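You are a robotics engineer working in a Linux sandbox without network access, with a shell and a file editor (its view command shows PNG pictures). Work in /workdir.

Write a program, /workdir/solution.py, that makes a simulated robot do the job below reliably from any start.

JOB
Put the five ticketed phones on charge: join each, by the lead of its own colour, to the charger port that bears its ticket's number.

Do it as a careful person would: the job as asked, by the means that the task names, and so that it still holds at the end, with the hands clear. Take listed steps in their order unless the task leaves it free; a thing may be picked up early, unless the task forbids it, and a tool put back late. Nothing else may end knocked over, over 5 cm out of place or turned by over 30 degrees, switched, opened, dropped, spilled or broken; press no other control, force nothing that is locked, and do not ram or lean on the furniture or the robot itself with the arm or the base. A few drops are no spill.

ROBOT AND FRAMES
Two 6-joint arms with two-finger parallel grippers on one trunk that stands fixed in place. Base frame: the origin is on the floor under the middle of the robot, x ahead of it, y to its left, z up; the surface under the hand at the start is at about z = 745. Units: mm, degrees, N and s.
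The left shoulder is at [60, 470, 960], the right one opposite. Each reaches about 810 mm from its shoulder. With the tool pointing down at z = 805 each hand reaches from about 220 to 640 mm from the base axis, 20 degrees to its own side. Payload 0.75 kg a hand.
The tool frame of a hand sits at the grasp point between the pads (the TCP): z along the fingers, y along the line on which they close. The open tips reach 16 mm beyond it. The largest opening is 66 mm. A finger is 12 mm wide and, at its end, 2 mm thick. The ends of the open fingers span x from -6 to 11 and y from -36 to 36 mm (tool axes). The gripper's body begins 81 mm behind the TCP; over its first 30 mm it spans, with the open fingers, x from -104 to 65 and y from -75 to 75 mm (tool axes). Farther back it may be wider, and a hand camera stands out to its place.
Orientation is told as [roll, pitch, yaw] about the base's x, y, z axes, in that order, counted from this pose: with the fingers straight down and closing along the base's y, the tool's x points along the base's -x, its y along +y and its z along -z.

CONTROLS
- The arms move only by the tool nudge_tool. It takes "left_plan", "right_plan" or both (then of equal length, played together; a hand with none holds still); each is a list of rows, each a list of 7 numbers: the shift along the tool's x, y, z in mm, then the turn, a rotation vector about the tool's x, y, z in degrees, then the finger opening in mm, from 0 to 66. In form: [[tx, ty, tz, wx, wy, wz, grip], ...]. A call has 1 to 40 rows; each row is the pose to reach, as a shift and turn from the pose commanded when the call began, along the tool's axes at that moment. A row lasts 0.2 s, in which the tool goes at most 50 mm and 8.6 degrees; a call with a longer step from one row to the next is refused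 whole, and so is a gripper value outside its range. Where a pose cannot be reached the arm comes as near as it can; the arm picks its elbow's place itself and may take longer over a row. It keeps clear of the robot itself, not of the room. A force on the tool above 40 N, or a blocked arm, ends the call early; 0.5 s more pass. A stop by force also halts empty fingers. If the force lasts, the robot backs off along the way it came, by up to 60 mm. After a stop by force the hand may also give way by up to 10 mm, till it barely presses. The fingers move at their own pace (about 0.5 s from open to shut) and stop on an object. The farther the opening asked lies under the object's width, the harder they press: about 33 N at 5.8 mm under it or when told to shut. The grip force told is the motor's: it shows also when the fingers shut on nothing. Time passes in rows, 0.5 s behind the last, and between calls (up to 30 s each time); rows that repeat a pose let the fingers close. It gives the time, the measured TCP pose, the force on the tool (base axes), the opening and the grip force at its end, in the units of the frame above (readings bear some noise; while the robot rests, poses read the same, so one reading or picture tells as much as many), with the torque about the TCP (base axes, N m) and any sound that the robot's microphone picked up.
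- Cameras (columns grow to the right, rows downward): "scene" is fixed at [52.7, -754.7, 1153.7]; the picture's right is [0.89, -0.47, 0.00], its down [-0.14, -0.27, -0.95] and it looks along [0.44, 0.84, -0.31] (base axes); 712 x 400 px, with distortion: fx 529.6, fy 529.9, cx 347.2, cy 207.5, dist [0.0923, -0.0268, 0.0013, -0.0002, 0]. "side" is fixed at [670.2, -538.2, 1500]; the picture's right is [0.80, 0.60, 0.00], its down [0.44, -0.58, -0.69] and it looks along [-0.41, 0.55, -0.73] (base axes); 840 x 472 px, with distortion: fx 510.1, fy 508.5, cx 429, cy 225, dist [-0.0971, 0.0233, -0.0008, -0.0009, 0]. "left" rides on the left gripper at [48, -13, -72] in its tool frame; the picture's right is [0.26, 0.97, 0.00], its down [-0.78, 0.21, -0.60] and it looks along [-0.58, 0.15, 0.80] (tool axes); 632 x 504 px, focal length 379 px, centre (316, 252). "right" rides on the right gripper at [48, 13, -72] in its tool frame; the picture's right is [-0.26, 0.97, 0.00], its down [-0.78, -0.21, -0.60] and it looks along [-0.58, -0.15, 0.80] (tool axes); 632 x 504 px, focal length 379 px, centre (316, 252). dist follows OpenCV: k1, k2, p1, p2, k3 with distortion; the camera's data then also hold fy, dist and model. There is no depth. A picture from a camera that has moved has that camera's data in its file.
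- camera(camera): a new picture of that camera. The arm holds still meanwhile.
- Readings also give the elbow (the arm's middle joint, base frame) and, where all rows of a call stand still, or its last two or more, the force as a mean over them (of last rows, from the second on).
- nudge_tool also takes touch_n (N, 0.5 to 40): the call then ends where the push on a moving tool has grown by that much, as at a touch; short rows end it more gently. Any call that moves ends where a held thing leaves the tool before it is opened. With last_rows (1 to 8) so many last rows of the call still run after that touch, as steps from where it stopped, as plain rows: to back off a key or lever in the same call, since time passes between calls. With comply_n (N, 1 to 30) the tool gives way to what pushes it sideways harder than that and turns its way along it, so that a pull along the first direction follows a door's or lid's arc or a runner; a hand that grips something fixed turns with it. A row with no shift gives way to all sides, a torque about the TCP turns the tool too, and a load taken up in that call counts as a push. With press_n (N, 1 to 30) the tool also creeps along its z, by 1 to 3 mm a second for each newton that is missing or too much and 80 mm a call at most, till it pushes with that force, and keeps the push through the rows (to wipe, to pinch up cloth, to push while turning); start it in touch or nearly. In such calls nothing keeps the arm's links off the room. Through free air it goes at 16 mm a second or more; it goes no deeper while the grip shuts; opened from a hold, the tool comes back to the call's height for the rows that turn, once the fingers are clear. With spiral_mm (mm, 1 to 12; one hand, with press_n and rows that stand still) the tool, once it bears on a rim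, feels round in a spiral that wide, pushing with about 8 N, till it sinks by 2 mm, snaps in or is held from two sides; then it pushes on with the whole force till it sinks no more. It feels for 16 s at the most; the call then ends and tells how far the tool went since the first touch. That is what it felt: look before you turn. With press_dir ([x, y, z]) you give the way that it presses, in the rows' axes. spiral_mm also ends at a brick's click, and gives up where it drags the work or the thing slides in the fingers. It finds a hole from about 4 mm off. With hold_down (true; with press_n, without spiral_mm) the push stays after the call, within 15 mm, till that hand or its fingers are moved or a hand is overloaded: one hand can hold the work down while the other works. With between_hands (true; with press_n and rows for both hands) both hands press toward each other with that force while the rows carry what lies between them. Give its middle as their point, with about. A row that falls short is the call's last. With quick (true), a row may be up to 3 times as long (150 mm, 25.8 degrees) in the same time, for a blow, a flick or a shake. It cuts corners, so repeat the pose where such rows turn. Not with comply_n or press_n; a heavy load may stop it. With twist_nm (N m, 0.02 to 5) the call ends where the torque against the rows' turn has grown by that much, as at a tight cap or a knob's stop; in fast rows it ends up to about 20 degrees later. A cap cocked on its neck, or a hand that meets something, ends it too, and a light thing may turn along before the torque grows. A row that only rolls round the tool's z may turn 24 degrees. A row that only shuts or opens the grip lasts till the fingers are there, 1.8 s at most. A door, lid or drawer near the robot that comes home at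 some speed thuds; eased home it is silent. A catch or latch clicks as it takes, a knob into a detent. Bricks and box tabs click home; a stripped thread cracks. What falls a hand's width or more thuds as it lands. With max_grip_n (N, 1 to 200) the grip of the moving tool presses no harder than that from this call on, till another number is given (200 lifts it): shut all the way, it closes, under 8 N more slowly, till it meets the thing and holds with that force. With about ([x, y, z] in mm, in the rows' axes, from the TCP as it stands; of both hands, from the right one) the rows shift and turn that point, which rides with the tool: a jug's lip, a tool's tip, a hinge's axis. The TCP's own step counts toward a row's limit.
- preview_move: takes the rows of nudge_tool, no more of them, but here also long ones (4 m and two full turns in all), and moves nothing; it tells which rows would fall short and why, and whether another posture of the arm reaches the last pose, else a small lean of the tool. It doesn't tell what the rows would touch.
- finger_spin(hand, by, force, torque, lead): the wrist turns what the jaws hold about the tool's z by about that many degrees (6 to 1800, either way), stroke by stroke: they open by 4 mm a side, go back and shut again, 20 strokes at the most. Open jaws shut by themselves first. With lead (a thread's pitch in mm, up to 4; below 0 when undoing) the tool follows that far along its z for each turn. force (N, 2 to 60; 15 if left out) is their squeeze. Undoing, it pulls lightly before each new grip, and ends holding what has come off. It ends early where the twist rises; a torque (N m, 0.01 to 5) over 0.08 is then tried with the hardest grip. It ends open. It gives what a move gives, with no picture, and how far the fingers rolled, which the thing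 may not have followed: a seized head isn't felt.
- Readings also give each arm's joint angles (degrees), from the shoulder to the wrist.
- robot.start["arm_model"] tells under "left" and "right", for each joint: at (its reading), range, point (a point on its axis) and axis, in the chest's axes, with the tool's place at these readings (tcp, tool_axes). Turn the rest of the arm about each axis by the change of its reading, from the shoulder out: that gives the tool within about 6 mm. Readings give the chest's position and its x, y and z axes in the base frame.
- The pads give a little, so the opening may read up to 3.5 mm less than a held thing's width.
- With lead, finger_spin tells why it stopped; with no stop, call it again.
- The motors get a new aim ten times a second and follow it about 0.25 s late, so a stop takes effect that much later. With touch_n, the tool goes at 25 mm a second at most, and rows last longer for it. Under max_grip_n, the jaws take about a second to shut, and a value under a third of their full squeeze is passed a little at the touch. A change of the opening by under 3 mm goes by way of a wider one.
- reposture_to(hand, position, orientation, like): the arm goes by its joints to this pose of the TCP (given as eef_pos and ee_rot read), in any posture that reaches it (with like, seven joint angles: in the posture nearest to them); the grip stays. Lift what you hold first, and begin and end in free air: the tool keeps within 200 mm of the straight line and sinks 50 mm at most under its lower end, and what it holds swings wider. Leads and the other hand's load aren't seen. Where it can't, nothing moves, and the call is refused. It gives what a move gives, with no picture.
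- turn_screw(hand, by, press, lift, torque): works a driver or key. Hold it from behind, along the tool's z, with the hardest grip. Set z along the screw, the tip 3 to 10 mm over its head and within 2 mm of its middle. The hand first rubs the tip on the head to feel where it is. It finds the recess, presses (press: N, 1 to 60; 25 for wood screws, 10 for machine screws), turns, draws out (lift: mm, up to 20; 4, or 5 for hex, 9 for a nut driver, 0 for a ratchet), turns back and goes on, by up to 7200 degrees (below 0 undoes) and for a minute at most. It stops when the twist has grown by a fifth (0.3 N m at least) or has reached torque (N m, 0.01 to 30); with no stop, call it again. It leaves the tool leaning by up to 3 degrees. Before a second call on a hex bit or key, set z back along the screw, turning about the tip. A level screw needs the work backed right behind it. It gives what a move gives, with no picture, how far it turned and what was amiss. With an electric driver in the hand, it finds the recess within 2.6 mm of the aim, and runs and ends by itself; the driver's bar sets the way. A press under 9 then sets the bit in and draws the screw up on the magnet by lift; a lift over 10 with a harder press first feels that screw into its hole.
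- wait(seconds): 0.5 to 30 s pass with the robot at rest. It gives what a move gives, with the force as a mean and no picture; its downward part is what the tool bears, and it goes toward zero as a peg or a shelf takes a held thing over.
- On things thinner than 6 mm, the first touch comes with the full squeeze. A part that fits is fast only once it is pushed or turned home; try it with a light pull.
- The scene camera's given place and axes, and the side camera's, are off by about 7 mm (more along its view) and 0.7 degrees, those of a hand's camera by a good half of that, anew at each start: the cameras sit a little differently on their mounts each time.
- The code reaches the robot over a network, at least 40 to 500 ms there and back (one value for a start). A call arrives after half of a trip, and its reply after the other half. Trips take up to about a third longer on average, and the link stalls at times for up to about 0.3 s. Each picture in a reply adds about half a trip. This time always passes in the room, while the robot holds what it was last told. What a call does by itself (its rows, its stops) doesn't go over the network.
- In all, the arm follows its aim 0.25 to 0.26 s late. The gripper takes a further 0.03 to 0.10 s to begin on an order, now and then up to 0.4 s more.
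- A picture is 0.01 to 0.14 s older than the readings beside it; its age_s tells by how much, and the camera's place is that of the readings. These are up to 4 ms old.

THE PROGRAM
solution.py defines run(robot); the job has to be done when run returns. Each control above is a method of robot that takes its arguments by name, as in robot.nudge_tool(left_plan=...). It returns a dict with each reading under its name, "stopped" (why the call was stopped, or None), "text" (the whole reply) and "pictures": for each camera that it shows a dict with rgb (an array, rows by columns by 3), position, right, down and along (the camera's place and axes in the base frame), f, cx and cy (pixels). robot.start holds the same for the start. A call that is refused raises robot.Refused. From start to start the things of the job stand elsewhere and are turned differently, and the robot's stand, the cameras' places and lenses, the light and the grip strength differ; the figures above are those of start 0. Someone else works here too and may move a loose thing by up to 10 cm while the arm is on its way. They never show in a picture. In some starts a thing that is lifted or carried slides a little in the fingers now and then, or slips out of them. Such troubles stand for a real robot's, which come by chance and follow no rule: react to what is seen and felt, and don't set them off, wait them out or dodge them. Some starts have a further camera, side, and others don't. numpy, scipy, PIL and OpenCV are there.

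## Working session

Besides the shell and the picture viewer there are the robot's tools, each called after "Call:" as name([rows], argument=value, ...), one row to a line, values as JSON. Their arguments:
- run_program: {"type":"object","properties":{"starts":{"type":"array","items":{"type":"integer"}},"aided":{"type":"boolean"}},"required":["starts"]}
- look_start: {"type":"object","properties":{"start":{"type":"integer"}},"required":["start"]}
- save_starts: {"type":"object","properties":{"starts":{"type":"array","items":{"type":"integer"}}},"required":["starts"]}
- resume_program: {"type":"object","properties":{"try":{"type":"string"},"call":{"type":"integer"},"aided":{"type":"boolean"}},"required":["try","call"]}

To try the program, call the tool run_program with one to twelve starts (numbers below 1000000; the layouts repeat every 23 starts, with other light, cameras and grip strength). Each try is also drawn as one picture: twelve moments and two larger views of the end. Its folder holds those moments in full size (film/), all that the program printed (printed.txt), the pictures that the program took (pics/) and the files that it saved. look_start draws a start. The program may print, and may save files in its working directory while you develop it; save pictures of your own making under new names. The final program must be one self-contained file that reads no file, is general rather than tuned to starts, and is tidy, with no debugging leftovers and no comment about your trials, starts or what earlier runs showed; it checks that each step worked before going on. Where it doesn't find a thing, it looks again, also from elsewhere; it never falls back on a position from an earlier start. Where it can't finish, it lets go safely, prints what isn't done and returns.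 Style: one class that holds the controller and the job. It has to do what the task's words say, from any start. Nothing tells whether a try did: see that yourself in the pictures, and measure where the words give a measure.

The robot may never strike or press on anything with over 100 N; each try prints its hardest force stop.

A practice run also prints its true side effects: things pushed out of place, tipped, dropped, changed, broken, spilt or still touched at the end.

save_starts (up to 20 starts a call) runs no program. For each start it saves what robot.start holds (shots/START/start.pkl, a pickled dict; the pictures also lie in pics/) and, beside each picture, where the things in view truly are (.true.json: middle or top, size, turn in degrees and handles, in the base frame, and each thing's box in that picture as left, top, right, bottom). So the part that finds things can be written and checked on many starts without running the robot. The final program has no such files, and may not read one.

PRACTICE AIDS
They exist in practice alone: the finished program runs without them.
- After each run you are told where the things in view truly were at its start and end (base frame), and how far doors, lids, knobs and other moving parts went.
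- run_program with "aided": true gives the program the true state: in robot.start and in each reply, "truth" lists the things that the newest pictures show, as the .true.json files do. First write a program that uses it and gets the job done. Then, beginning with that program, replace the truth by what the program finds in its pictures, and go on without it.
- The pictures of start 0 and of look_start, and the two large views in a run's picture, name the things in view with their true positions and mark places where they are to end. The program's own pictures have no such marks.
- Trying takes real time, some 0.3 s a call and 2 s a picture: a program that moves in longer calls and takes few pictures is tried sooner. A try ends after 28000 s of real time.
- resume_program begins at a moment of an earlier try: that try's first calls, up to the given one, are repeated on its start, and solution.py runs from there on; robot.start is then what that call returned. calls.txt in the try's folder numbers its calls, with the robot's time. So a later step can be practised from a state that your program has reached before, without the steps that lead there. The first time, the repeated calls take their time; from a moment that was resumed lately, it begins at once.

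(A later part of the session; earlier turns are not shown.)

```bash
cd /workdir && cat src/e_job.py
```

```text
    # ------------------------------------------------------------------ looking about

    def survey(self):
        """Finds the rack with both hands, reads the tickets and notes where the plugs lie."""
        views = []
        for arm in self.arms:
            self.sight_fingers(arm)
        for aside in ((0, 0, 0), (-40, 50, 40), (20, -30, -30)):
            for arm in self.arms:
                seen = []
                for place, pitch in (((400, 130, 960), -25), ((380, 20, 930), -10), ((400, 260, 930), -15)):
                    self.travel(arm, self.from_base(arm, np.add(place, aside) * (1, arm.side, 1), pitch=pitch))
                    seen.append(self.look(arm))
                for y in (0, 150, 260) if arm.side > 0 else (-175, -290, -360):
                    goal = hand_pose(np.add((-160, y, 150), aside), pitch=-5)
                    if any(view.rack_points for view in seen) and self.ease(arm, goal, SCANT):
                        self.travel(arm, goal)
                        seen.append(self.look(arm))
                arm.located = arm.located or sum(view.rack_points > 0 for view in seen) >= 3
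                views += [view for view in seen if view.rack_points]
            if all(arm.located for arm in self.arms) and self.read_tickets(views):
                break
        else:
            raise RuntimeError("the charger and the tickets could not be made out")
        for view in views:
            self.chart(view)
        for y in range(-300, 301, 150):
            self.look_down((-285, y), NEAR_LOOK, self.nearer_arms(y))
        for plug in self.plugs:
            fit = self.spot_plug(plug)
            if fit and fit.merit > 0.6:
                plug.pose, plug.seen = fit.pose, True
        for plug in self.plugs:
            plug.side = 1 if plug.pose[1, 3] > plug.partner.pose[1, 3] else -1

    def nearer_arms(self, y):
        """Both arms; first the one on whose side a place lies."""
        return sorted(self.arms, key=lambda arm: -arm.side * (y + arm.state[RACK][1]))

    def look_down(self, place, height, arms, offset=(0, 0)):
        """Looks down on a place of the table with the first hand that gets there; gives the picture, or None."""
        for aside, arm in itertools.product((0, 45, 90), arms):
            x, y = min(place[0] + 24 - height / 3, -55) + offset[0], place[1] + (aside + offset[1]) * arm.side
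            goal = hand_pose((x, y, height))
            if self.ease(arm, goal, SCANT) > 10:
                self.travel(arm, goal, grip=66)
                self.chart(self.look(arm))
                return self.views[-1]
        return None

    def find(self, plug):
        """Finds a plug from close above, from two sides if in doubt; looks all over the table if need be."""
        self.views, last = [], middle_of(plug.pose)[:2]
        others = grid((-80, -240), np.arange(-440, 441, 160) + self.random.uniform(-40, 40))
        others = sorted(others, key=lambda place: np.hypot(*(place - last)))
        if plug.partner.seated:
            others = [place for place in others if abs(place[1] - plug.partner.hole) < 450]
        for place, height in [(last, NEAR_LOOK), (last, WIDE_LOOK), *((place, WIDE_LOOK) for place in others)]:
            offset = (0, 0)
            for _ in range(4):
                between = abs(place[1] + self.arms[0].state[RACK][1]) < 70
                self.look_down(place, height, self.nearer_arms(plug.hole if between else place[1]), offset)
                fit = self.spot_plug(plug)
                if not fit or fit.merit < 0.5:
                    break
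                plain = fit.quality > 0.82 and middle_of(fit.pose)[2] < 6 and not plug.setbacks
                if fit.close_looks + plain >= 2 and fit.merit > 0.68:
                    plug.pose, plug.seen = fit.pose, True
                    return
                if fit.close_looks == 3:
                    break
                place, height, offset = middle_of(fit.pose), NEAR_LOOK, ((0, 0), (-45, 35), (10, -35))[fit.close_looks]
        if not fit or fit.merit < 0.45 or not fit.close_looks:
            plug.turns += TURNS_IN_A_ROW // 2
            raise RuntimeError("it was not found")
        plug.pose, plug.seen = fit.pose, True

    # ------------------------------------------------------------------ planning

    def crossings(self):
        """For each lead and each other one, how often the recent pictures show it between two bits of the other."""
        counts = np.zeros((UNSEEN + 1, UNSEEN + 1))
        for view in self.views:
            thin = np.where(cv2.blur(np.float32(view.table < SEAM), (25, 25)) > 0.6, UNSEEN, view.table)
            for step in itertools.product(range(-8, 9, 2), range(0, 9, 2)):
                one, other = np.roll(thin, step, (0, 1)), np.roll(thin, np.negative(step), (0, 1))
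                between = (one == other) & (one != thin)
                np.add.at(counts, (thin[between], one[between]), 1)
        return counts

    def working_order(self):
        """The plugs, lead by lead, so that none is pulled from under another lead, and few come to lie under one.

        What slack a lead has left trails toward where it came from. A lead twists where one end is carried past the
        other, and would roll a loose plug over; so that is left for its second end.
        """
        def overlap(lead, plug):
            low, high = sorted(end.hole for end in lead.plugs)
            trail = 0.45 * (1 - (high - low) / SLACK_SPAN) * np.mean([end.pose[1, 3] - end.hole for end in lead.plugs])
            outside = max(low + min(trail, 0) - plug.pose[1, 3], plug.pose[1, 3] - high - max(trail, 0))
            return np.clip(1 - outside / 50, 0, 1) * (1 + (abs(trail) > 60))

        def hindrance(leads):
            return sum(sum(overlap(lead, plug) for lead in leads[:rank]) ** 2
                       * (0.5 + abs(plug.hole - plug.pose[1, 3]) / 200)
                       + 5 * sum(on_top[later.number, lead.number] for lead in leads[:rank])
                       for rank, later in enumerate(leads) for plug in later.plugs)

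        def strain(plug):
            span = plug.side * (plug.hole - plug.partner.pose[1, 3])
            return max(30 - span, span / 100)

        crossings = self.crossings()
        on_top = crossings > 2 * crossings.T + 15
        leads = min(itertools.permutations(self.leads), key=hindrance)
        return [plug for lead in leads for plug in sorted(lead.plugs, key=strain)]

    def clutter(self, lead, place, width, opening):
        """How much of the room that the open fingers need round a part of a lead is taken up by other things.

        A cable that hangs above the table counts for less; it is known by a second picture that sees past it.
        """
        x, y = np.meshgrid(np.arange(-8, 8.1), np.arange(-opening / 2 - 3, opening / 2 + 3.1))
        pixels = cells(carry(place, np.dstack([x, y, 0 * x])))
        labels = sample(self.table, pixels, UNSEEN)
        others = (labels < FREE) & ((labels != lead.number) | (np.abs(y) > width / 2 + 2.5))
        seen = np.array([sample(view.table, pixels, UNSEEN) for view in self.witnesses(place[:3, 3])] + [labels])
        hanging = np.any((seen == FREE) | ((seen == lead.number) & (np.abs(y) < width / 2)), 0)
        return np.mean(others * (1 - 0.7 * hanging)) + 0.1 * np.mean(labels == UNSEEN)

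    def trace(self, plug):
        """Level poses along a lying plug and its cable: how far behind its front, and whether bare cable shows."""
        place, across, track = level(plug.pose) @ frame(shift=(10, 0, 0)), np.arange(-6, 6.1), []
        place[2, 3] = CABLE
        for behind in range(-5, 171, 5):
            place = nudged(place, (0, 0, 0, -5, 0, 0))
            own = sample(self.table, cells(carry(place, [[(0, y, 0) for y in across]])), UNSEEN)[0] == plug.lead.number
            bare = behind > 30 and 3 <= own.sum() <= 9
            if bare:
                place = nudged(place, (0, 0, -across[own].mean() / 9, 0, across[own].mean(), 0))
            track.append(SimpleNamespace(pose=place, behind=behind, bare=bare))
        return track

    def covers(self, plug, track):
        """Where another lead passes over a track: how far along it, and how high.

        All pictures have to agree on the place, and in one of them the lead has to hide the track near it.
        """
        room = grid((-1.25, 1.25), (-1.5, 0, 1.5), np.arange(min(middle_of(plug.pose)[2], 40), 43, 3))
        spine, found, hidden = (room[:, 1] == 0) & (room[:, 2] == room[0, 2]), [], [np.inf]
        for step in track:
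            points = carry(step.pose, room)[None]
            labels = np.reshape([sample(view.loose, project(view, view.camera, points), UNSEEN)
                                 for view in self.witnesses(step.pose[:3, 3])], (-1, len(room)))
            others = (labels < FREE) & (labels != plug.lead.number)
            taken = others.any(0) & np.all(others | (labels == UNSEEN), 0)
            found.append(np.c_[step.behind - room[taken, 0], points[0, taken, 2]])
            if np.any(others & spine & (labels != SEAM)):
                hidden.append(step.behind)
        along, height = np.concatenate(found).T
        return np.array([along, height])[:, np.abs(along[:, None] - hidden).min(1) < 10 + height]

    def barriers(self, plug, step):
        """Where other leads cross the straight way back from a step of a plug's track."""
        return self.covers(plug, [SimpleNamespace(pose=step.pose @ frame(shift=(-way, 0, 0)), behind=step.behind + way)
                                  for way in range(0, 151, 5)])

    def plan_draw(self, plug, grip, covers):
        """Settles how far a plug is drawn back before it is lifted; gives the cost of the leads that stay in the way.

        It should come out from under all that lies before the fingers; these must not run into what lies behind them,
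        nor pull on the lead's other end.
        """
        along, pose, way = covers[0], footing(plug)[0] @ grip.pose, -grip.place[:3, 0]
        behind, barred = (far - grip.behind + np.interp(height, (15, OVER_CABLES), (0, 55 * np.tan(grip.lean * DEG)))
                          for far, height in (covers, grip.barriers))
        need, usual = along[behind < 0].max(initial=-20) + 20, 25 if grip.on_body else min(grip.behind + 15, 70)
        draw = min(max(need, usual), barred[barred >= 0].min(initial=150) - 10)
        tether = (pose - seat_of(plug.partner))[:2, 3]
        slack = max(SLACK_SPAN - grip.behind, np.hypot(*tether) + 25) if plug.partner.seated else np.inf
        while draw > 0 and not (pose[0, 3] + way[0] * draw > ROOM[0] - 40
                                and np.hypot(*(tether + way[:2] * draw)) <= slack
                                and self.has_room(shifted(pose, 1.3 * way * draw), grip.opening - 8)):
            draw -= 5
        draw, nearest = max(draw, 0), along[behind >= 0].min(initial=200) - max(grip.behind, 20)
        grip.draw = way * draw @ pose[:3, :3]
        return (7 * (need > draw + 5) + 7 * (grip.behind > LOOSE_END and draw < 40) + 3 * np.any(np.abs(behind) < 6)
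                + max(draw - 25, 0) / 40 + np.interp(nearest, (18, 40), (15, 0)))

    def grips(self, plug):
        """Ways to take a loose plug by its body, or else by its cable; the best come first."""
        (lying, width, height), track, found = footing(plug), self.trace(plug), []
        squarely, barriers = width > height and abs(plug.pose[2, 0]) < 0.3, self.barriers(plug, track[1])
        for behind, spare in itertools.product((12.5, 16, 9.5, 19, 6, 22, 1), (14, 8)):
            clutter = self.clutter(plug.lead, lying @ frame(shift=(-behind, 0, 0)), width, width + spare)
            headroom = 2 if clutter > 0.01 and not plug.setbacks % 2 else 7 + 4 * bool(plug.spots)
            for lean, cant, reverse, cost in (REAR_STANCES if behind > 5 else FRONT_STANCES) + UPRIGHT_STANCES:
                found.append(SimpleNamespace(
                    pose=canted(grip_on(height, lean, behind, reverse), cant, width), place=lying, behind=behind,
                    lean=lean, opening=width + spare, parting=height + headroom, on_body=True, barriers=barriers,
                    plugs_in=squarely and lean < 0 and 9 < behind < 20,
                    cost=cost + 40 * clutter + abs(behind - 13) / 8 * (behind > 5) + 0.3 * (spare < 10)))
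        for step in (step for step in track if step.bare and step.behind <= 130 and lying[2, 3] < 12):
            clutter, barriers = self.clutter(plug.lead, step.pose, 2 * CABLE, 15), self.barriers(plug, step)
            for lean, cant, reverse, cost in CABLE_STANCES + UPRIGHT_STANCES:
                found.append(SimpleNamespace(
                    pose=inverse(lying) @ step.pose @ canted(grip_on(2 * CABLE, lean, 0, reverse), cant, 0),
                    place=step.pose, behind=step.behind, lean=lean, opening=15, parting=8, on_body=False,
                    barriers=barriers, plugs_in=False,
                    cost=cost + 40 * clutter + step.behind / 40 + max(5 - 2 * plug.setbacks, 0)))
        found = [grip for grip in found if self.has_room(lying @ grip.pose, grip.opening)]
        covers = self.covers(plug, track)
        for grip in found:
            pose = lying @ grip.pose
            cramped = sum(not self.has_room(pose, grip.opening, margin) for margin in (5, 8))
            grip.cost += self.plan_draw(plug, grip, covers) + min(plug.setbacks, 5) * 0.7 * self.random.random()
            grip.cost += (max(0, ROOM[0] - 20 - pose[0, 3]) / 15 + 4 * cramped) * (1 + plug.setbacks)
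        return lying, sorted(found, key=lambda grip: grip.cost)

    def ease_at_hole(self, arm, plug, held_at):
        """With how much ease a hand that holds a plug so gets it home."""
        return self.ease(arm, seat_of(plug, -plug.size.nose[0] - 3) @ held_at, SCANT)

    def plan_leg(self, plug):
        """The hand and the grip with which to take a plug, and the way on from there; or None.

        It is plugged in directly, after it has gone from hand to hand once or there and back, or else laid down again.
        """
        (lying, grips), best = self.grips(plug), None
        on_edge = not any(grip.plugs_in for grip in grips) and footing(plug)[1] < footing(plug)[2]
        for grip, (rank, arm) in itertools.product(grips, enumerate(self.nearer_arms(plug.hole))):
            rear, front = covered_by(grip.pose)
            ways = {"laid down": 4 + 2 * on_edge + rank * (1.5 + 2 * len(plug.spots))}
            if grip.on_body and (rear > -10 if rank else front < -11):
                ways["passed"] = (1.5 if rank else 3) + plug.ways.count("passed")
            if grip.plugs_in and self.spare_reach(arm, seat_of(plug) @ grip.pose) > 3 + 6 * rank * (1 + plug.setbacks):
                ways["direct"] = 0.2 * rank + plug.ways.count("direct")
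            if best and grip.cost + min(ways.values()) >= best.cost:
                continue
            taking = self.ease(arm, lying @ grip.pose)
            if taking > 8:
< truncated lines 243-423 >
...l, taker.parked = self.tool(giver) @ plug.in_hand @ grip, False
        try:
            self.move(taker, goal @ frame(shift=(0, 0, -40)), grip=width + 16)
            self.look(taker)
            self.move(taker, goal @ frame(shift=(0, 0, -14)), stride=8)
            for before in (14, 0):
                self.settle(taker, goal @ frame(shift=(0, 0, -before)), (1.5, 2, 2, 2))
            self.shut(taker)
            if abs(taker.width + PAD_GIVE - width) > 1.5:
                raise RuntimeError("the other hand did not get hold of it")
            giver.held, taker.held = None, plug
            plug.in_hand = inverse(grip) @ frame((np.pi * round(roll_of(grip) / np.pi), 0, 0))
        finally:
            idle = taker if giver.held else giver
            self.set_grip(idle, min(idle.width + 10, 66))
            self.move(idle, self.tool(idle) @ frame(shift=(0, 0, -45)), stride=10)
            self.park(idle)
        self.feel_hold(taker)

    def feel_hold(self, arm):
        """Looks how the plug sits between the fingers; where the picture does not tell, their opening has to."""
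        if not self.sight_held_plug(arm, self.look(arm)) and arm.width + PAD_GIVE < arm.held.size.body[2] - 1.5:
            raise RuntimeError("it slipped out of the fingers")

    def check_hold(self, arm):
        """Looks whether the plug still sits between the fingers as it must to go into its hole."""
        if not self.sight_held_plug(arm, self.look(arm)) or not fit_to_plug_in(arm.held):
            raise RuntimeError("it is not held as it should be")

    def nose(self, arm):
        """Where the tip of the held plug's nose is."""
        return carry(self.tool(arm), nose_tip(arm.held))

    def line_up(self, arm, mouth, gaps):
        """Brings the tip of the plug's nose before a place at the mouth of its hole, in ever shorter steps."""
        plug = arm.held
        for gap in gaps:
            self.move(arm, seat_of(plug, gap) @ inverse(plug.in_hand), stride=6)
            self.check_hold(arm)
        for _ in range(8):
            at = self.nose(arm)
            if at[0] > -3.5 and np.abs(at[1:] - mouth).max() < 0.6:
                break
            self.trim(arm, nose_tip(plug), (min(0.5 * at[0], -2), *mouth))

    def feed(self, arm, mouth):
        """Feeds the nose forward in short steps and pushes the harder, the more it is held up; True if it snaps in.

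        Each joint is sent beyond its place by what it yields under the push, so that the push stays straight.
        The snap comes just short of the hole's end, so a few more steps follow it.
        """
        wrist, way, lag = arm.command[3:], np.zeros(3), np.zeros(2)
        push, depth, inside, since_snap, self.snapped = 0.0, -np.inf, False, 0, False
        for count in range(36):
            at, shift = self.leverage(arm, nose_tip(arm.held))
            if not inside and at[0] > ENTERED:
                inside, mouth = True, at[1:]
            gained, depth, since_snap = at[0] - depth, at[0], since_snap + self.snapped
            if gained < 0.4:
                push += 2.5 if inside else 2 if depth > -1.5 else 0.7
            hardest = np.interp(depth, (0, ENTERED), (PUSH_FEELING, PUSH_HOME))
            if since_snap > 3 or push > hardest or np.linalg.norm(arm.force) > 30 or astray(arm.held, at):
                break
            miss = mouth - at[1:]
            if inside:
                miss -= np.clip(miss, -0.4, 0.4)
            step = np.linalg.solve(shift[:, :3], np.r_[1.0, miss])
            way = np.where(np.abs(step) > SMALLEST_STEP, np.sign(step), way)
            lag = np.clip(lag + 0.8 * miss * (count > 0), -7, 7)
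            step += np.linalg.solve(shift[:, :3], np.r_[0, lag])
            sag, friction = self.softness(arm, arm.joints)
            command = np.r_[(arm.joints + sag)[:3] + step + way * (friction[:3] - 0.08 * DEG), wrist]
            self.send(arm, [command + push * shift[0] / STIFFNESS])
        slack = np.r_[(arm.joints + self.softness(arm, arm.joints)[0])[:3], wrist]
        self.send(arm, [(arm.command + slack) / 2, slack])
        return self.snapped and depth > ENTERED

    def push_in(self, arm, mouth, must_snap):
        """Feeds the held plug into its hole, and lets it go if it is heard to snap in or else seen to be home."""
        plug = arm.held
        plug.seated |= self.feed(arm, mouth)
        if not plug.seated:
            self.check_hold(arm)
            tip = self.nose(arm)
            if tip[0] > ENTERED and astray(plug, tip):
                raise RuntimeError("it slid past its hole")
            plug.seated = tip[0] > plug.size.nose[0] - 1 and not must_snap
        if plug.seated:
            self.let_go(arm, plug.size.spare)

    def plug_in(self, arm):
        """Feels the held plug into its hole; if it goes into the charger without a snap, it is tried once more."""
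        plug = arm.held
        for attempt, aside in enumerate(FEELING):
            mouth = np.add((plug.hole, HOLE_HEIGHT), aside)
            self.line_up(arm, mouth, (24, 13) if self.nose(arm)[0] < -13 else (13,))
            self.push_in(arm, mouth, must_snap=not attempt and plug.kind == "large")
            if plug.seated:
                return
        raise RuntimeError("it did not go into its hole")

    def press_home(self, plug):
        """Takes hold of a plug that stands out of its hole, sets it straight and pushes it in."""
        lying, width, height = footing(plug)
        for arm, (lean, *_) in itertools.product(self.nearer_arms(plug.hole), REAR_STANCES):
            grip = SimpleNamespace(pose=grip_on(height, lean, 15), opening=width + plug.size.spare,
                                   parting=height + 5, on_body=True)
            if self.ease(arm, lying @ grip.pose, SCANT) > 8:
                break
        else:
            raise RuntimeError("no hand reaches it")
        self.grasp(arm, plug, grip)
        self.check_hold(arm)
        self.move(arm, seat_of(plug, -self.nose(arm)[0]) @ inverse(plug.in_hand))
        self.push_in(arm, np.array([plug.hole, HOLE_HEIGHT]), must_snap=False)
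        if not plug.seated:
            self.plug_in(arm)

    def touch_up(self, plug):
        """Presses a plug home again that is still fast, but has been pulled askew or a little way out."""
        plug.untidy, plug.pose = False, seat_of(plug)
        plug.ways.append("touched up")
        if self.hangs_in_hole(plug):
            self.press_home(plug)

    def advance(self, plug):
        """Takes a plug into its hole, or else to a place from where that can be done."""
        if self.hangs_in_hole(plug):
            self.press_home(plug)
            return plug.ways.append("pressed")
        self.find(plug)
        leg = self.choose_leg(plug)
        arm, grip = leg.arm, leg.grip
        if grip.on_body and leg.way == "laid down":
            spot = self.free_spot(arm, plug, shifted(grip.pose, (0, 0, 4)))
            if spot is not None:
                self.look_down((-150, spot[1, 3]), WIDE_LOOK, (arm, self.other(arm)))
        plug.ways.append(leg.way)
        self.pick(arm, plug, grip)
        if not grip.on_body:
            return self.put_back(arm) if grip.behind > LOOSE_END else self.lay_down(arm, nearby=True)
        view = self.look(arm)
        seen = self.sight_held_plug(arm, view)
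        self.chart(view)
        across = np.linspace(-1, 1, 5) * (plug.size.body[1] / 2 - 1.5)
        body = carry(plug.in_hand, grid(range(-20, 0, 2), across, (0, 3)))
        if self.draped(arm, view, plug.lead, body) or not (seen or abs(arm.width + PAD_GIVE - plug.size.body[1]) < 1):
            self.put_back(arm)
            raise RuntimeError("something else came up with it")
        for _ in range(4 * seen):
            nearer = arm is self.nearer_arms(plug.hole)[0]
            least = 3 if nearer or leg.way == "direct" else 15
            if fit_to_plug_in(plug) and self.ease_at_hole(arm, plug, inverse(plug.in_hand)) > least:
                self.travel(arm, shifted(seat_of(plug, 28) @ inverse(plug.in_hand), (0, 0, 15)))
                return self.plug_in(arm)
            poses = self.plan_pass(arm, nearer)
            if poses is None:
                break
            self.hand_over(arm, *poses, plug.size.body[1 + nearer])
            arm = self.other(arm)
        self.lay_down(arm, nearby=leg.way == "direct")

    def recover(self, arm):
        """Brings a hand that was at work back to a safe state, empty and above the table."""
        plug, here = arm.held, self.tool(arm)
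        if plug and not plug.seated:
            below = (min(here[0, 3], -20), here[1, 3], 0)
            plug.pose, plug.seen = frame((0, 0, heading(here @ plug.in_hand)), below), False
            with contextlib.suppress(*self.troubles):
                if plug.kind == "large" or self.nose(arm)[0] < 1.5 or astray(plug, self.nose(arm)):
                    self.move(arm, shifted(here, (-15 * (here[0, 3] > -60), 0, 1)), stride=5)
                    if arm.width > 0.8:
                        return self.lay_down(arm, nearby=True)
        if plug or here[2, 3] < TRAVEL_HEIGHT - 15:
            with contextlib.suppress(*self.troubles):
                self.let_go(arm, 8)

    # ------------------------------------------------------------------ the job

    def push_phone(self, arm, plug, front, opening):
        """Pushes a phone along its bay with a finger on each side of its plug, while that takes little force.

        A phone whose front has dropped onto the table is pushed there, until it tips back by itself.
        """
        x, y, z = front[:3, 3]
        stop = (-2, plug.hole, 37) if z > 30 else (max(x + 10, -50), plug.hole, 5)
        way = np.linspace((x - 18, y, stop[2]), stop, int((stop[0] - x) / 15) + 3)
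        lean = REAR_LEAN if self.ease(arm, hand_pose(way[0], pitch=REAR_LEAN), SCANT) > 20 else -22
        poses = [hand_pose(tips, pitch=lean) @ frame(shift=-TIPS) for tips in way]
        self.travel(arm, shifted(poses[0], (0, 0, 15)), grip=opening)
        for pose in poses:
            if np.linalg.norm(arm.force) < 14:
                self.move(arm, pose, stride=5)
        self.move(arm, shifted(self.tool(arm), (-25, 0, 25)), stride=8)

    def restore_phone(self, plug):
        """Looks whether a small plug has drawn its phone out of the bay, and if so pushes it back."""
        arms = self.nearer_arms(plug.hole)
        for offset, opening in zip(((0, 0), (-50, 0), (0, 30), (-50, -30)) * 2, (44, 44, 30, 58, 44, 36, 52, 44)):
            view = self.look_down((-50, plug.hole), WIDE_LOOK, arms, offset)
            front = view and self.sight_phone(view, plug)
            if front is not None:
                if front[0, 3] > -8:
                    return
                self.push_phone(arms[0], plug, front, opening)
        print(f"The phone in bay {plug.lead.number + 1} was not seen to lie in its place.")

    def looks_at_hole(self, plug):
        """Looks at a plug's hole from one place after another, and yields what each picture shows of the plug."""
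        arm = self.nearer_arms(plug.hole)[0]
        for back, height, pitch in ((-70, 150, -5), (-60, 115, -5), (-85, 105, -20)):
            goal = hand_pose((back, plug.hole, height), pitch=pitch)
            if self.ease(arm, goal, SCANT):
                self.travel(arm, goal, grip=66)
                view = self.look(arm)
                self.chart(view)
                yield self.sight_seat(view, plug)

    def hangs_in_hole(self, plug):
        """Looks whether a plug that was last near its hole has its nose in it, and if so notes its pose."""
        for seat in self.looks_at_hole(plug) if apart(plug.pose, seat_of(plug)) < 55 else ():
            if seat.presence < -0.5:
                break
            if seat.clear:
                plug.pose, plug.seen = seat.pose, False
                return True
        return False

    def is_home(self, plug):
        """Looks whether a plug still sits in its hole, and notes whether it wants touching up.

        The more often it was pressed home, the wider a gap is borne. Where other leads hide it, its snap is trusted.
        """
        evidence, plug.untidy = 0, False
        for seat in self.looks_at_hole(plug):
            if seat.clear:
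                home = seat.gap < LOOSE_GAP * (1 + plug.ways.count("pressed") / 2)
                snug = seat.gap < SNUG_GAP and seat.skew < SNUG_SKEW
                plug.untidy = home and not snug and plug.ways.count("touched up") < 2
                return home
            evidence += seat.presence
        return evidence > -0.7

    def inspect(self, thoroughly):
        """Sees to the phones that hang on a lead, and perhaps looks at every plug that is taken to be in its hole."""
        self.views, seated = [], sorted((plug for plug in self.plugs if plug.seated), key=lambda plug: plug.hole)
        for plug in seated:
            if plug.kind == "small":
                self.restore_phone(plug)
            if thoroughly and not self.is_home(plug):
                plug.seated, plug.seen, plug.pose = False, False, frame(shift=(-50, plug.hole, 0))
        self.popped = self.popped and not thoroughly

    def succeeds(self, subject, step, *arguments):
        """Tries a step; if it fails, tells why and brings both hands to a safe state."""
        try:
            step(*arguments)
            return True
        except self.troubles as trouble:
            print(f"Setback with {subject}: {trouble}")
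        for arm in self.arms:
            self.recover(arm)
            with contextlib.suppress(*self.troubles):
                self.park(arm)
        return False

    def take_turn(self, plug):
        """Gets a plug one step on; looks the work over if it is not in yet, all seem to be, or one came out."""
        plug.turns += 1
        if not self.succeeds(plug.name, self.touch_up if plug.seated else self.advance, plug):
            plug.setbacks += 1
        thoroughly = self.popped or all(each.seated and not each.untidy for each in self.plugs)
        for _ in range(3 * (thoroughly or not plug.seated)):
            if self.succeeds("looking the work over", self.inspect, thoroughly or self.popped):
                break

    def work(self):
        try:
            self.survey()
            order = self.working_order()
            for _ in range(MOST_TURNS):
                due = [plug for plug in order if not plug.seated] or [plug for plug in order if plug.untidy]
                if not due or self.time > PATIENCE:
                    break
                self.take_turn(min(due, key=lambda plug: plug.turns // TURNS_IN_A_ROW))
        except self.troubles as trouble:
            print("Not done: the phones are not on charge, as", trouble)
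        for arm in self.arms:
            with contextlib.suppress(*self.troubles):
                self.park(arm)
        for plug in self.plugs:
            if not plug.seated:
                print(f"Not done: {plug.name} is not plugged in.")
```

```bash
cd /workdir && sed -n 240,426p src/e_job.py
```

```text
                continue
            taking = self.ease(arm, lying @ grip.pose)
            if taking > 8:
                if "direct" in ways:
                    plugging = self.ease_at_hole(arm, plug, grip.pose)
                    ways["direct"] += max(0, 20 - plugging) / 8 if plugging > 8 else np.inf
                way = min(ways, key=ways.get)
                strain = max(0, 20 - taking) / 15 + max(0, 12 - self.spare_reach(arm, lying @ grip.pose)) / 6
                cost = grip.cost + ways[way] + strain
                if best is None or cost < best.cost:
                    best = SimpleNamespace(arm=arm, grip=grip, way=way, cost=cost)
        return best

    def choose_leg(self, plug):
        """Plans how to take a plug; the worse the best grip is, the more looks are first taken along its cable."""
        leg = self.plan_leg(plug)
        for bearable, behind, height, offset in ((2, 65, NEAR_LOOK, (0, 0)), (5, 35, NEAR_LOOK, (25, -45)),
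                                                 (12, 90, WIDE_LOOK, (-30, 40))):
            if leg is None or leg.grip.cost > bearable:
                arms = sorted(self.arms, key=lambda arm: arm.parked)
                self.look_down(carry(plug.pose, (-behind, 0, 0)), height, arms, offset)
                leg = self.plan_leg(plug)
        if leg is None:
            raise RuntimeError("no hand reaches it")
        return leg

    def plan_pass(self, giver, at_front):
        """The poses of both hands, the giver's first, in which the other takes the held plug in the air; or None."""
        plug, best, most = giver.held, None, 12
        given, taken = inverse(plug.in_hand), second_grip(plug, at_front)
        if taken is None:
            return None
        between = (giver.side * (roll_of(taken) - roll_of(given)) - 70 * DEG) % np.pi + 70 * DEG
        given = frame((-giver.side * between - roll_of(given), 0, 0)) @ given
        taken = frame((-roll_of(taken), 0, 0)) @ taken
        x, y, z = np.subtract(MEETING, giver.state[RACK][:3])
        y = np.clip(y, plug.partner.hole - 200, plug.partner.hole + 200) if plug.partner.seated else y
        for yaw, roll in itertools.product((0, 20, -20), range(20, 100, 15)):
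            pose = frame((0, 0, yaw * DEG * giver.side), (x, y, z)) @ frame((roll * DEG * giver.side, 0, 0))
            ease = self.ease(giver, pose @ given) if between - roll * DEG < 105 * DEG else 0
            if ease > most:
                ease = min(ease, self.ease(self.other(giver), pose @ taken))
            if ease > most:
                best, most = (pose @ given, pose @ taken), ease
            if most > 25:
                break
        return best

    def clearances(self, plug, spots):
        """How far a plug would lie from the other leads at each of some spots."""
        clear = np.uint8((self.table == FREE) | (self.table == plug.lead.number))
        for other in self.plugs:
            if other is not plug:
                pose, tail = seat_of(other) if other.seated else other.pose, 90 if other is plug.partner else 45
                ends = np.int32(cells(carry(pose, [(5, 0, 0), (-tail, 0, 0)])))
                cv2.line(clear, *ends, 0, 34 if other.seated else 16)
        outline = np.array([(along, side, 0, 1) for along, width in ((-36, 0), (-24, 6), (-12, 8), (0, 8), (6, 0))
                            for side in (-width, width)])
        distances = cv2.distanceTransform(clear, cv2.DIST_L2, 3)
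        return sample(distances, cells((spots @ outline.T).transpose(0, 2, 1))).min(1)

    def free_spot(self, arm, plug, held_at, near=None):
        """A clear place where this hand can lay a plug down, best within reach of the hand that plugs it in; or None.

        The stiff lead swings a plug round when it is let go, the farther the more it was carried sideways, and
        rolls it over if it is laid close to the lead's other end or beyond it.
        """
        x, y, turn = grid(range(*ROOM, 10), range(-400, 401, 10), (0, -15, 15)).T
        now = heading(plug.pose) / DEG
        swung = np.clip(now + (y - plug.pose[1, 3]) / 3.5, min(now, -60), max(now, 60))
        spots = level_poses(x, y, np.clip(swung, -60, 60) + turn)
        taker = self.nearer_arms(plug.hole)[0]
        spare = np.min([[self.spare_reach(taker, level_poses(x, y, swung + doubt) @ grip_on(8, lean, 12.5))
                         for lean in (-33, -18, 0)] for doubt in (-15, 15)], 0)
        costs = np.maximum(25 - spare.max(0), 0) / 2 + np.clip((20 - spare[:2].max(0)) / 5, 0, 6)
        if near is not None:
            costs = np.minimum(costs, 10) + np.maximum(np.abs(np.hypot(x - near[0], y - near[1]) - 45) - 15, 0) / 3
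        anchor = (seat_of(plug.partner) if plug.partner.seated else plug.partner.pose)[:2, 3]
        costs += np.abs(turn) / 8 + np.abs(y - plug.pose[1, 3]) / 60 + np.abs(x + 110) / 60
        if plug.side * (plug.pose[1, 3] - anchor[1]) > 0:
            costs += np.clip((115 - plug.side * (y - anchor[1])) / 5, 0, 15)
        costs += np.maximum(150 - np.hypot(*(carry(plug.pose, (-150, 0, 0))[:2] - np.c_[x, y]).T), 0) / 12
        costs -= np.minimum(self.clearances(plug, spots), 20)
        costs += np.maximum(np.hypot(x - anchor[0], y - anchor[1]) - SLACK_SPAN, 0) / (2 if plug.partner.seated else 20)
        costs += sum(8 * np.exp(-np.hypot(x - spot[0], y - spot[1]) / 40) for spot in plug.spots)
        for index in np.argsort(costs + 1000 * (self.spare_reach(arm, spots @ held_at) < 5))[:400]:
            if self.has_room(spots[index] @ held_at, 30) and self.ease(arm, spots[index] @ held_at) > 10:
                return spots[index]
        return None

    # ------------------------------------------------------------------ handling a plug

    def approach(self, arm, plug, grip):
        """Brings the open fingers above a plug and looks whether it is still there; gives the pose to grip at."""
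        goal = footing(plug)[0] @ grip.pose
        rise = max(OVER_CABLES - carry(goal, TIPS)[2], 30)
        self.travel(arm, goal @ frame(shift=(0, 0, rise / goal[2, 2])), grip=grip.opening + 14)
        view = self.look(arm)
        self.chart(view)
        fit = plug.seen and self.refit(plug)
        spine = project(view, view.camera, carry(plug.pose, grid(range(-21, 0, 2), (0,), (0,)))[None])
        if fit and fit.quality > 0.65 and same_place(fit.pose, plug.pose):
            plug.pose = fit.pose if grip.on_body else plug.pose
        elif np.mean(sample(view.loose, spine, UNSEEN) == FREE) > 0.35:
            raise RuntimeError("it no longer lies where it lay")
        return footing(plug)[0] @ grip.pose

    def grasp(self, arm, plug, grip):
        """Takes hold of a plug.

        The fingers go down shut and open only just above it, so that no other cable comes between them.
        """
        goal = self.approach(arm, plug, grip)
        self.set_grip(arm, 1)
        self.move(arm, shifted(goal, (0, 0, grip.parting + 3)), stride=8)
        self.settle(arm, shifted(goal, (0, 0, grip.parting)), (2, 1.2, 2.5, 1.5))
        self.set_grip(arm, grip.opening)
        if self.settle(arm, goal, (2.5, 2, 1, np.inf)) > 3.5:
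            raise RuntimeError("the fingers came down on something")
        self.shut(arm)
        self.judge_width(arm, plug, grip)
        if not grip.on_body:
            view = self.look(arm)
            self.chart(view)
            if self.draped(arm, view, plug.lead, grid(range(10, 17), (-1, 0, 1), (14,))):
                raise RuntimeError("the fingers closed on another lead")
        arm.held, plug.in_hand = plug, inverse(goal) @ plug.pose

    def pick(self, arm, plug, grip):
        """Takes a loose plug, draws it back from under whatever lies across it, and lifts it."""
        self.grasp(arm, plug, grip)
        here, back = self.tool(arm), (footing(plug)[0] @ grip.pose)[:3, :3] @ grip.draw
        self.move(arm, shifted(here, back * 0.25 + (0, 0, 5)), shifted(here, back * 0.9 + (0, 0, 14)),
                  shifted(here, back + (0, 0, FIRST_LIFT)), stride=10)

    @staticmethod
    def judge_width(arm, plug, grip):
        """Checks by the opening of the shut fingers that they hold what they should."""
        width, (_, *section) = arm.width + PAD_GIVE, plug.size.body
        if grip.on_body and not plug.partner.seated and abs(width - plug.partner.size.body[1]) < 0.7:
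            plug.pose, plug.partner.pose = plug.partner.pose, plug.pose
            raise RuntimeError("the fingers closed on the other end of its lead")
        least, most = (section[1] - 1.3, np.hypot(*section) + 0.8) if grip.on_body else (1.5, 2.3 * CABLE)
        if width < least:
            plug.mistakes.append(plug.pose)
        if not least < width < most:
            raise RuntimeError("the fingers did not close on it alone")

    def lay_down(self, arm, nearby):
        """Lays the held plug on a clear place: nearby, or else within reach of the hand that plugs it in."""
        plug = arm.held
        for held_at in laying_poses(plug, arm.width + 12):
            spot = self.free_spot(arm, plug, held_at, (self.tool(arm) @ plug.in_hand)[:2, 3] if nearby else None)
            if spot is not None:
                break
        else:
            raise RuntimeError("there is no room to lay it down")
        self.travel(arm, shifted(spot @ held_at, (0, 0, 14)))
        self.move(arm, spot @ held_at, stride=4)
        plug.pose, plug.seen, plug.mistakes = spot, False, []
        plug.spots.append(spot[:2, 3])
        self.let_go(arm)

    def put_back(self, arm):
        """Lowers a plug that was just lifted straight down, so that what hangs on it is not dragged along."""
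        plug = arm.held
        self.move(arm, shifted(self.tool(arm), (0, 0, 3 - FIRST_LIFT)), stride=8)
        plug.pose, plug.seen = self.tool(arm) @ plug.in_hand, False
        self.let_go(arm, 8)

    def let_go(self, arm, spare=12):
        """Opens the fingers by that much if they are shut, and draws them up and back."""
        if arm.grip == 0:
            self.set_grip(arm, min(arm.width + spare, 66))
        arm.held, here = None, self.tool(arm)
        self.move(arm, *(shifted(here, (0, 0, up) - here[:3, 2] * back) for up, back in ((14, 8), (25, 40))), stride=10)

    def hand_over(self, giver, given, taken, width):
        """Passes the held plug to the other hand, which takes it across that width."""
        plug, taker = giver.held, self.other(giver)
        grip = inverse(given @ plug.in_hand) @ taken
        self.travel(giver, given)
        self.feel_hold(giver)
        goal, taker.parked = self.tool(giver) @ plug.in_hand @ grip, False
        try:
            self.move(taker, goal @ frame(shift=(0, 0, -40)), grip=width + 16)
            self.look(taker)
```

```bash
cd /workdir && python s1.py 035 | sed -n '146,400p'
```

```text
CROSS ['yellow/green 3:0', 'red/purple 56:30', 'red/green 8:42', 'red/yellow 0:2']
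37 t66 small green [-54,99,4][0,1,24] <l passed 0.0> P SNAP
94 t172 large green [-86,127,4][0,-2,73] <l direct 0.1> SNAP
140 t246 large red [-91,-29,5][0,2,93] <l laid 0.0> nomeet
159 t284 PHONES
162 t292 large red [-112,62,6][0,4,96] <l direct 1.1> nomeet
185 t339 PHONES
188 t348 large red [-149,68,5][0,2,102] <l direct 0.3> SNAP
239 t429 small red [-49,-43,8][0,-9,65] <r laid 0.2> nomeet
260 t474 PHONES
262 t478 small red [-183,20,3][-1,0,85] <l direct 0.3> SNAP
305 t551 large yellow [-122,-231,4][1,-2,21] <r passed 0.0> P SNAP
364 t656 small yellow [-111,-275,3][1,-2,-66] <r passed 0.0> P SNAP
426 t767 large purple [-54,-74,6][0,-4,-74] <r passed 16.6>
454 t832 PHONES
461 t846 large purple [-228,-22,6][0,2,-95] <l direct 0.7> !the fingers came down on something')
474 t876 PHONES
481 t889 large purple [-216,-30,6][0,1,-88] <l direct 0.7> nomeet
501 t935 PHONES
509 t955 large purple [-161,-37,4][-2,1,139] <r passed 2.1>
536 t1011 PHONES
543 t1025 large purple [-213,-18,4][0,-2,90] <l laid 0.6> nomeet
564 t1068 PHONES
572 t1086 large purple [-118,144,3][0,31,14] <l laid 3.2> nomeet
597 t1129 PHONES
605 t1147 large purple [-91,156,3][0,28,7] <l laid 0.4> nomeet
627 t1185 PHONES
635 t1203 large purple [-103,136,5][0,18,2] <l laid 0.4> nomeet
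656 t1241 PHONES
664 t1259 small purple [-95,-158,4][2,-4,-54] <r direct 0.1> POP SNAP
705 t1326 INSPECT ['large purple', 'large blue', 'small blue', 'small red']
732 t1366 small red [-14,124,4][1,0,26] <l laid 7.9 CABLE> !the fingers did not close on it alone')
762 t1415 PHONES
769 t1428 small red [-16,122,4][0,4,22] <l laid 7.9 CABLE>
794 t1470 PHONES
802 t1488 small red [-60,73,10][0,-18,-23] <l passed 18.4> POP SNAP
851 t1560 INSPECT ['large purple', 'small purple', 'large blue', 'small blue']
879 t1606 small purple [-7,-212,3][1,3,-41] <r laid 7.0 CABLE>
921 t1680 PHONES
928 t1694 small purple [-83,-210,3][0,-1,-37] <r direct 0.1> nomeet
947 t1732 PHONES
954 t1746 small purple [-143,-237,3][2,-1,-68] <r direct 0.1> POP SNAP
995 t1814 INSPECT ['large purple', 'large blue', 'small blue', 'small red']
1022 t1854 small red [-50,142,2][0,45,23] <l laid 14.3> !the fingers did not close on it alone')
1049 t1899 PHONES
1056 t1912 small red [-63,136,2][-1,28,39] <l laid 13.5> POP SNAP
1108 t1988 INSPECT ['large purple', 'small purple', 'large blue', 'small blue']
1136 t2033 small purple [-10,-231,5][0,-3,-42] <r laid 8.1 CABLE>
1171 t2096 PHONES
1178 t2110 small purple [-99,-171,5][0,5,-12] <r direct 0.1> nomeet
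1196 t2148 PHONES
1203 t2162 small purple [-91,-121,9][91,-13,30] <r passed 1.8> POP f !it is not held as it should be')
1257 t2267 INSPECT ['large purple', 'small purple', 'large blue', 'small blue', 'small red']
1280 t2302 small red TIMEOUT
== runs/035_start135
CROSS ['yellow/green 13:0', 'red/green 160:211', 'red/yellow 161:16']
37 t59 small green [-42,41,3][1,0,19] <r direct 0.1> SNAP
81 t131 large green [-57,94,2][-2,-3,46] <l direct 0.1> SNAP
124 t192 large red [-102,-33,6][-2,2,78] <r direct 2.6> nomeet
145 t233 PHONES
147 t237 large red [-88,6,4][0,2,78] <r direct 0.1> SNAP
197 t314 small red [-71,-61,5][0,-2,23] <r laid 11.6 CABLE> !the fingers did not close on it alone')
222 t367 PHONES
224 t370 small red [-40,-75,3][0,1,9] <r passed 3.5> !the right hand was stopped: stopped in row 9
249 t411 PHONES
251 t414 small red [-52,-91,4][0,1,4] <r laid 4.4 CABLE>
272 t446 PHONES
274 t448 small red [-94,-142,4][0,1,-8] <r passed 0.6> P SNAP
330 t534 large yellow [-105,-270,4][0,0,-1] <r passed 0.0> P SNAP
388 t626 small yellow [-132,-268,3][0,-1,-70] <r passed 0.0> P SNAP
448 t722 large purple [-30,-125,4][1,0,-10] <r passed 9.9> P SNAP
512 t822 small purple [-44,-177,4][1,6,-30] <r laid 7.9 CABLE>
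535 t862 PHONES
542 t874 small purple [-81,-197,3][2,-1,-44] <r direct 0.3> SNAP
590 t939 small blue [-126,199,4][0,-1,33] <l passed 0.0> P SNAP
648 t1031 large blue [-160,240,3][0,0,79] <l passed 0.0> P SNAP
706 t1126 INSPECT []
737 t1168 TOUCHUP large red f
765 t1209 INSPECT []
== runs/035_start143
CROSS []
37 t57 large red [-82,-28,4][0,1,5] <l direct 0.1> SNAP
80 t121 small red [-78,-80,4][0,-1,5] <l direct 0.1> SNAP
123 t191 small green [-35,7,4][0,-1,1] <l laid 2.6> nomeet
146 t238 PHONES
148 t241 small green [-86,-97,3][1,-1,-43] <r laid 8.6 CABLE>
171 t280 PHONES
174 t288 small green [-142,-100,3][1,0,-32] <r direct 0.1> SNAP
218 t350 large green [-36,63,3][-1,0,40] <l direct 0.1> f f f SNAP
345 t497 large yellow [-51,-317,3][0,0,35] <r passed 0.0> P SNAP
403 t591 small yellow [-86,-288,3][0,0,-63] <r passed 0.0> P SNAP
472 t698 small purple [-43,-229,4][0,0,-14] <r direct 1.4> SNAP
518 t760 large purple [-28,-176,4][0,2,2] <r laid 0.9> nomeet
541 t807 PHONES
550 t822 large purple [-194,3,6][1,-2,80] <l direct 0.3> SNAP
593 t881 small blue [-100,206,4][0,0,-5] <l passed 0.0> P SNAP
650 t969 large blue [-126,196,4][0,0,63] <l passed 0.0> P SNAP
709 t1064 INSPECT []
740 t1107 TOUCHUP large red f
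769 t1144 TOUCHUP small red f
795 t1180 INSPECT []
== runs/035_start144
CROSS ['blue/green 470:5', 'yellow/purple 29:27', 'yellow/green 19:0', 'red/green 69:76', 'red/yellow 1:11']
37 t68 large red [-37,20,4][0,2,1] <l direct 0.1> SNAP
80 t140 small red [-37,-32,3][-1,0,7] <l direct 0.3> POP SNAP
122 t206 INSPECT ['large purple', 'small purple', 'large green', 'small green', 'large blue', 'small blue', 'large yellow', 'small yellow', 'large red']
132 t221 large red [-16,143,14][-4,32,-51] <l passed 6.1> !the fingers did not close on it alone')
158 t269 PHONES
160 t271 large red [-8,138,5][0,2,-69] <l laid 8.3 CABLE> !the fingers did not close on it alone')
181 t310 PHONES
183 t313 large red [-16,135,10][0,-11,-70] <l laid 6.7 CABLE>
206 t355 PHONES
208 t358 large red [-55,116,6][0,3,-99] <l direct 1.8> SNAP
262 t441 small purple [-88,-224,3][0,0,-2] <r direct 0.1> SNAP
302 t507 large purple [-64,-177,4][0,2,-3] <r passed 0.0> P SNAP
357 t606 small green [-111,189,3][0,2,84] <l laid 9.0 CABLE>
377 t644 PHONES
383 t660 small green [-116,104,3][0,0,81] <l laid 0.1> nomeet
405 t710 PHONES
411 t725 small green [-217,-116,4][0,1,-5] <r direct 0.1> SNAP
453 t793 large green [-170,101,4][1,-1,79] <l direct 0.1> SNAP
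498 t868 small blue [-66,240,3][2,-2,-30] <l passed 0.0> P SNAP
556 t971 large blue [-110,196,3][-1,-1,72] <l direct 0.4> f SNAP
625 t1077 large yellow [-42,-328,3][1,3,-50] <r laid 9.9 CABLE>
648 t1124 PHONES
657 t1141 large yellow [-52,-266,4][1,2,-30] <r passed 0.0> P SNAP
723 t1257 small yellow [-116,-268,3][1,2,-71] <r passed 0.3> P SNAP
786 t1371 INSPECT []
== runs/035_start146
CROSS ['yellow/green 2:0', 'red/green 57:108']
37 t56 small green [-120,32,4][0,2,25] <r direct 1.0> SNAP
83 t129 large green [-139,89,3][0,0,59] <l direct 0.1> SNAP
129 t190 large red [-54,26,6][-1,0,36] <l direct 1.8> SNAP
173 t245 small red [-39,-23,3][0,4,31] <r laid 0.1> nomeet
197 t291 PHONES
199 t294 small red [-110,58,5][0,-3,66] <l direct 0.1> SNAP
242 t354 large yellow [-145,-268,4][0,-1,38] <r passed 0.0> P SNAP
299 t442 small yellow [-122,-299,3][0,0,-70] <r passed 0.0> P SNAP
357 t534 large purple [-128,-109,4][0,0,32] <r passed 0.0> P SNAP
421 t631 small purple [-120,-186,7][92,-2,-48] <r passed 1.1> P P SNAP
490 t744 small blue [-50,210,4][0,-1,31] <l laid 1.1> nomeet
514 t791 PHONES
524 t809 small blue [-186,-132,3][1,1,-71] <r direct 0.1> SNAP
573 t874 large blue [-93,227,4][0,0,69] <l passed 0.0> !the left hand was stopped: stopped in row 9 
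590 t908 PHONES
601 t925 large blue [-107,209,4][0,0,75] <l passed 0.5> P SNAP
667 t1021 INSPECT ['large red']
698 t1060 large red f
729 t1096 INSPECT []
== runs/035_start157
CROSS ['yellow/green 5:0', 'red/purple 72:25', 'red/green 8:64', 'red/yellow 0:9']
37 t58 small green [-55,99,4][0,0,24] <l passed 0.0> P SNAP
91 t150 large green [-86,125,4][0,-2,72] <l direct 0.1> SNAP
135 t216 large red [-79,-22,9][92,-1,74] <l laid 2.3> nomeet
161 t274 PHONES
164 t284 large red [-161,68,5][0,2,7] <l direct 0.1> SNAP
211 t348 small red [-44,-51,5][0,-2,33] <r laid 1.2> !the fingers did not close on it alone')
230 t386 PHONES
232 t389 small red [-32,-76,4][1,1,16] <r laid 1.0> nomeet
262 t457 PHONES
264 t460 small red [-120,71,4][0,1,85] <l direct 0.6> SNAP
306 t523 large yellow [-121,-231,2][-1,-1,21] <r passed 0.0> P SNAP
369 t622 small yellow [-110,-278,3][1,-1,-67] <r passed 0.0> P f f SNAP
459 t749 large purple [-62,-99,4][0,5,-82] <r passed 17.6> P SNAP
532 t884 small purple [-97,-152,2][1,0,-62] <r direct 0.1> SNAP
574 t948 small blue [-70,242,4][0,1,25] <l passed 0.0> P SNAP
637 t1046 large blue [-134,202,3][-1,0,57] <l passed 0.0> P SNAP
704 t1151 INSPECT []
```

```bash
cd /workdir && cat mont.py; ls runs/035_start134 runs/035_start134/film | head -40; ls runs/035_start134/pics | wc -l; sed -n '420,470p' runs/035_start134/calls.txt | cut -c1-160
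```

```text
import sys,glob,cv2,numpy as np
d=sys.argv[1]; lo,hi=map(int,sys.argv[2].split('-')); w=int(sys.argv[3]) if len(sys.argv)>3 else 8
fs=sorted(glob.glob(f'runs/{d}/pics/*.png'),key=lambda f:int(f.split('/')[-1].split('_')[0]))
ims=[]
W=1896//w
for f in fs:
    if lo<=int(f.split('/')[-1].split('_')[0])<=hi:
        im=cv2.resize(cv2.imread(f),(W,W*504//632),interpolation=cv2.INTER_AREA); cv2.putText(im,f.split('/')[-1][:-4],(5,16),0,0.55,(0,255,255),2); ims.append(im)
while len(ims)%w: ims.append(ims[-1]*0)
cv2.imwrite('tmp/m.png',np.vstack([np.hstack(ims[i:i+w]) for i in range(0,len(ims),w)]))
runs/035_start134:
calls.txt
ck0037.pkl
ck0094.pkl
ck0140.pkl
ck0159.pkl
ck0162.pkl
ck0185.pkl
ck0188.pkl
ck0239.pkl
ck0260.pkl
ck0262.pkl
ck0305.pkl
ck0364.pkl
ck0426.pkl
ck0454.pkl
ck0461.pkl
ck0474.pkl
ck0481.pkl
ck0501.pkl
ck0509.pkl
ck0536.pkl
ck0543.pkl
ck0564.pkl
ck0572.pkl
ck0597.pkl
ck0605.pkl
ck0627.pkl
ck0635.pkl
ck0656.pkl
ck0664.pkl
ck0705.pkl
ck0732.pkl
ck0762.pkl
ck0769.pkl
ck0794.pkl
ck0802.pkl
ck0851.pkl
ck0879.pkl
ck0921.pkl
638
420 756.1 s nudge_tool
421 757.3 s nudge_tool
422 758.5 s nudge_tool
423 759.8 s nudge_tool
424 761.2 s nudge_tool
425 763.8 s nudge_tool
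426 766.8 s nudge_tool
427 771.2 s nudge_tool
428 775.1 s nudge_tool
429 775.4 s camera
430 782.1 s nudge_tool
431 786.4 s nudge_tool
432 786.7 s camera
433 789.9 s nudge_tool
434 790.2 s camera
435 792.2 s nudge_tool
436 792.6 s camera
437 795.5 s nudge_tool
438 795.9 s camera
439 800.9 s nudge_tool
440 805.5 s nudge_tool
441 805.8 s camera
442 807.5 s nudge_tool
443 809.9 s nudge_tool
444 811.0 s nudge_tool
445 812.4 s nudge_tool
446 813.7 s nudge_tool
447 815.9 s nudge_tool
448 817.4 s nudge_tool
449 820.0 s nudge_tool
450 820.3 s camera
451 825.3 s nudge_tool
452 827.3 s nudge_tool
453 828.8 s nudge_tool
454 831.5 s nudge_tool
455 835.1 s nudge_tool
456 835.4 s camera
457 840.1 s nudge_tool
458 842.9 s nudge_tool
459 843.3 s camera
460 845.6 s nudge_tool
461 845.9 s camera
462 849.3 s nudge_tool
463 849.6 s camera
464 851.7 s nudge_tool
465 852.0 s camera
466 858.2 s nudge_tool
467 858.5 s camera
468 860.1 s nudge_tool
469 862.9 s nudge_tool
470 864.1 s nudge_tool
```

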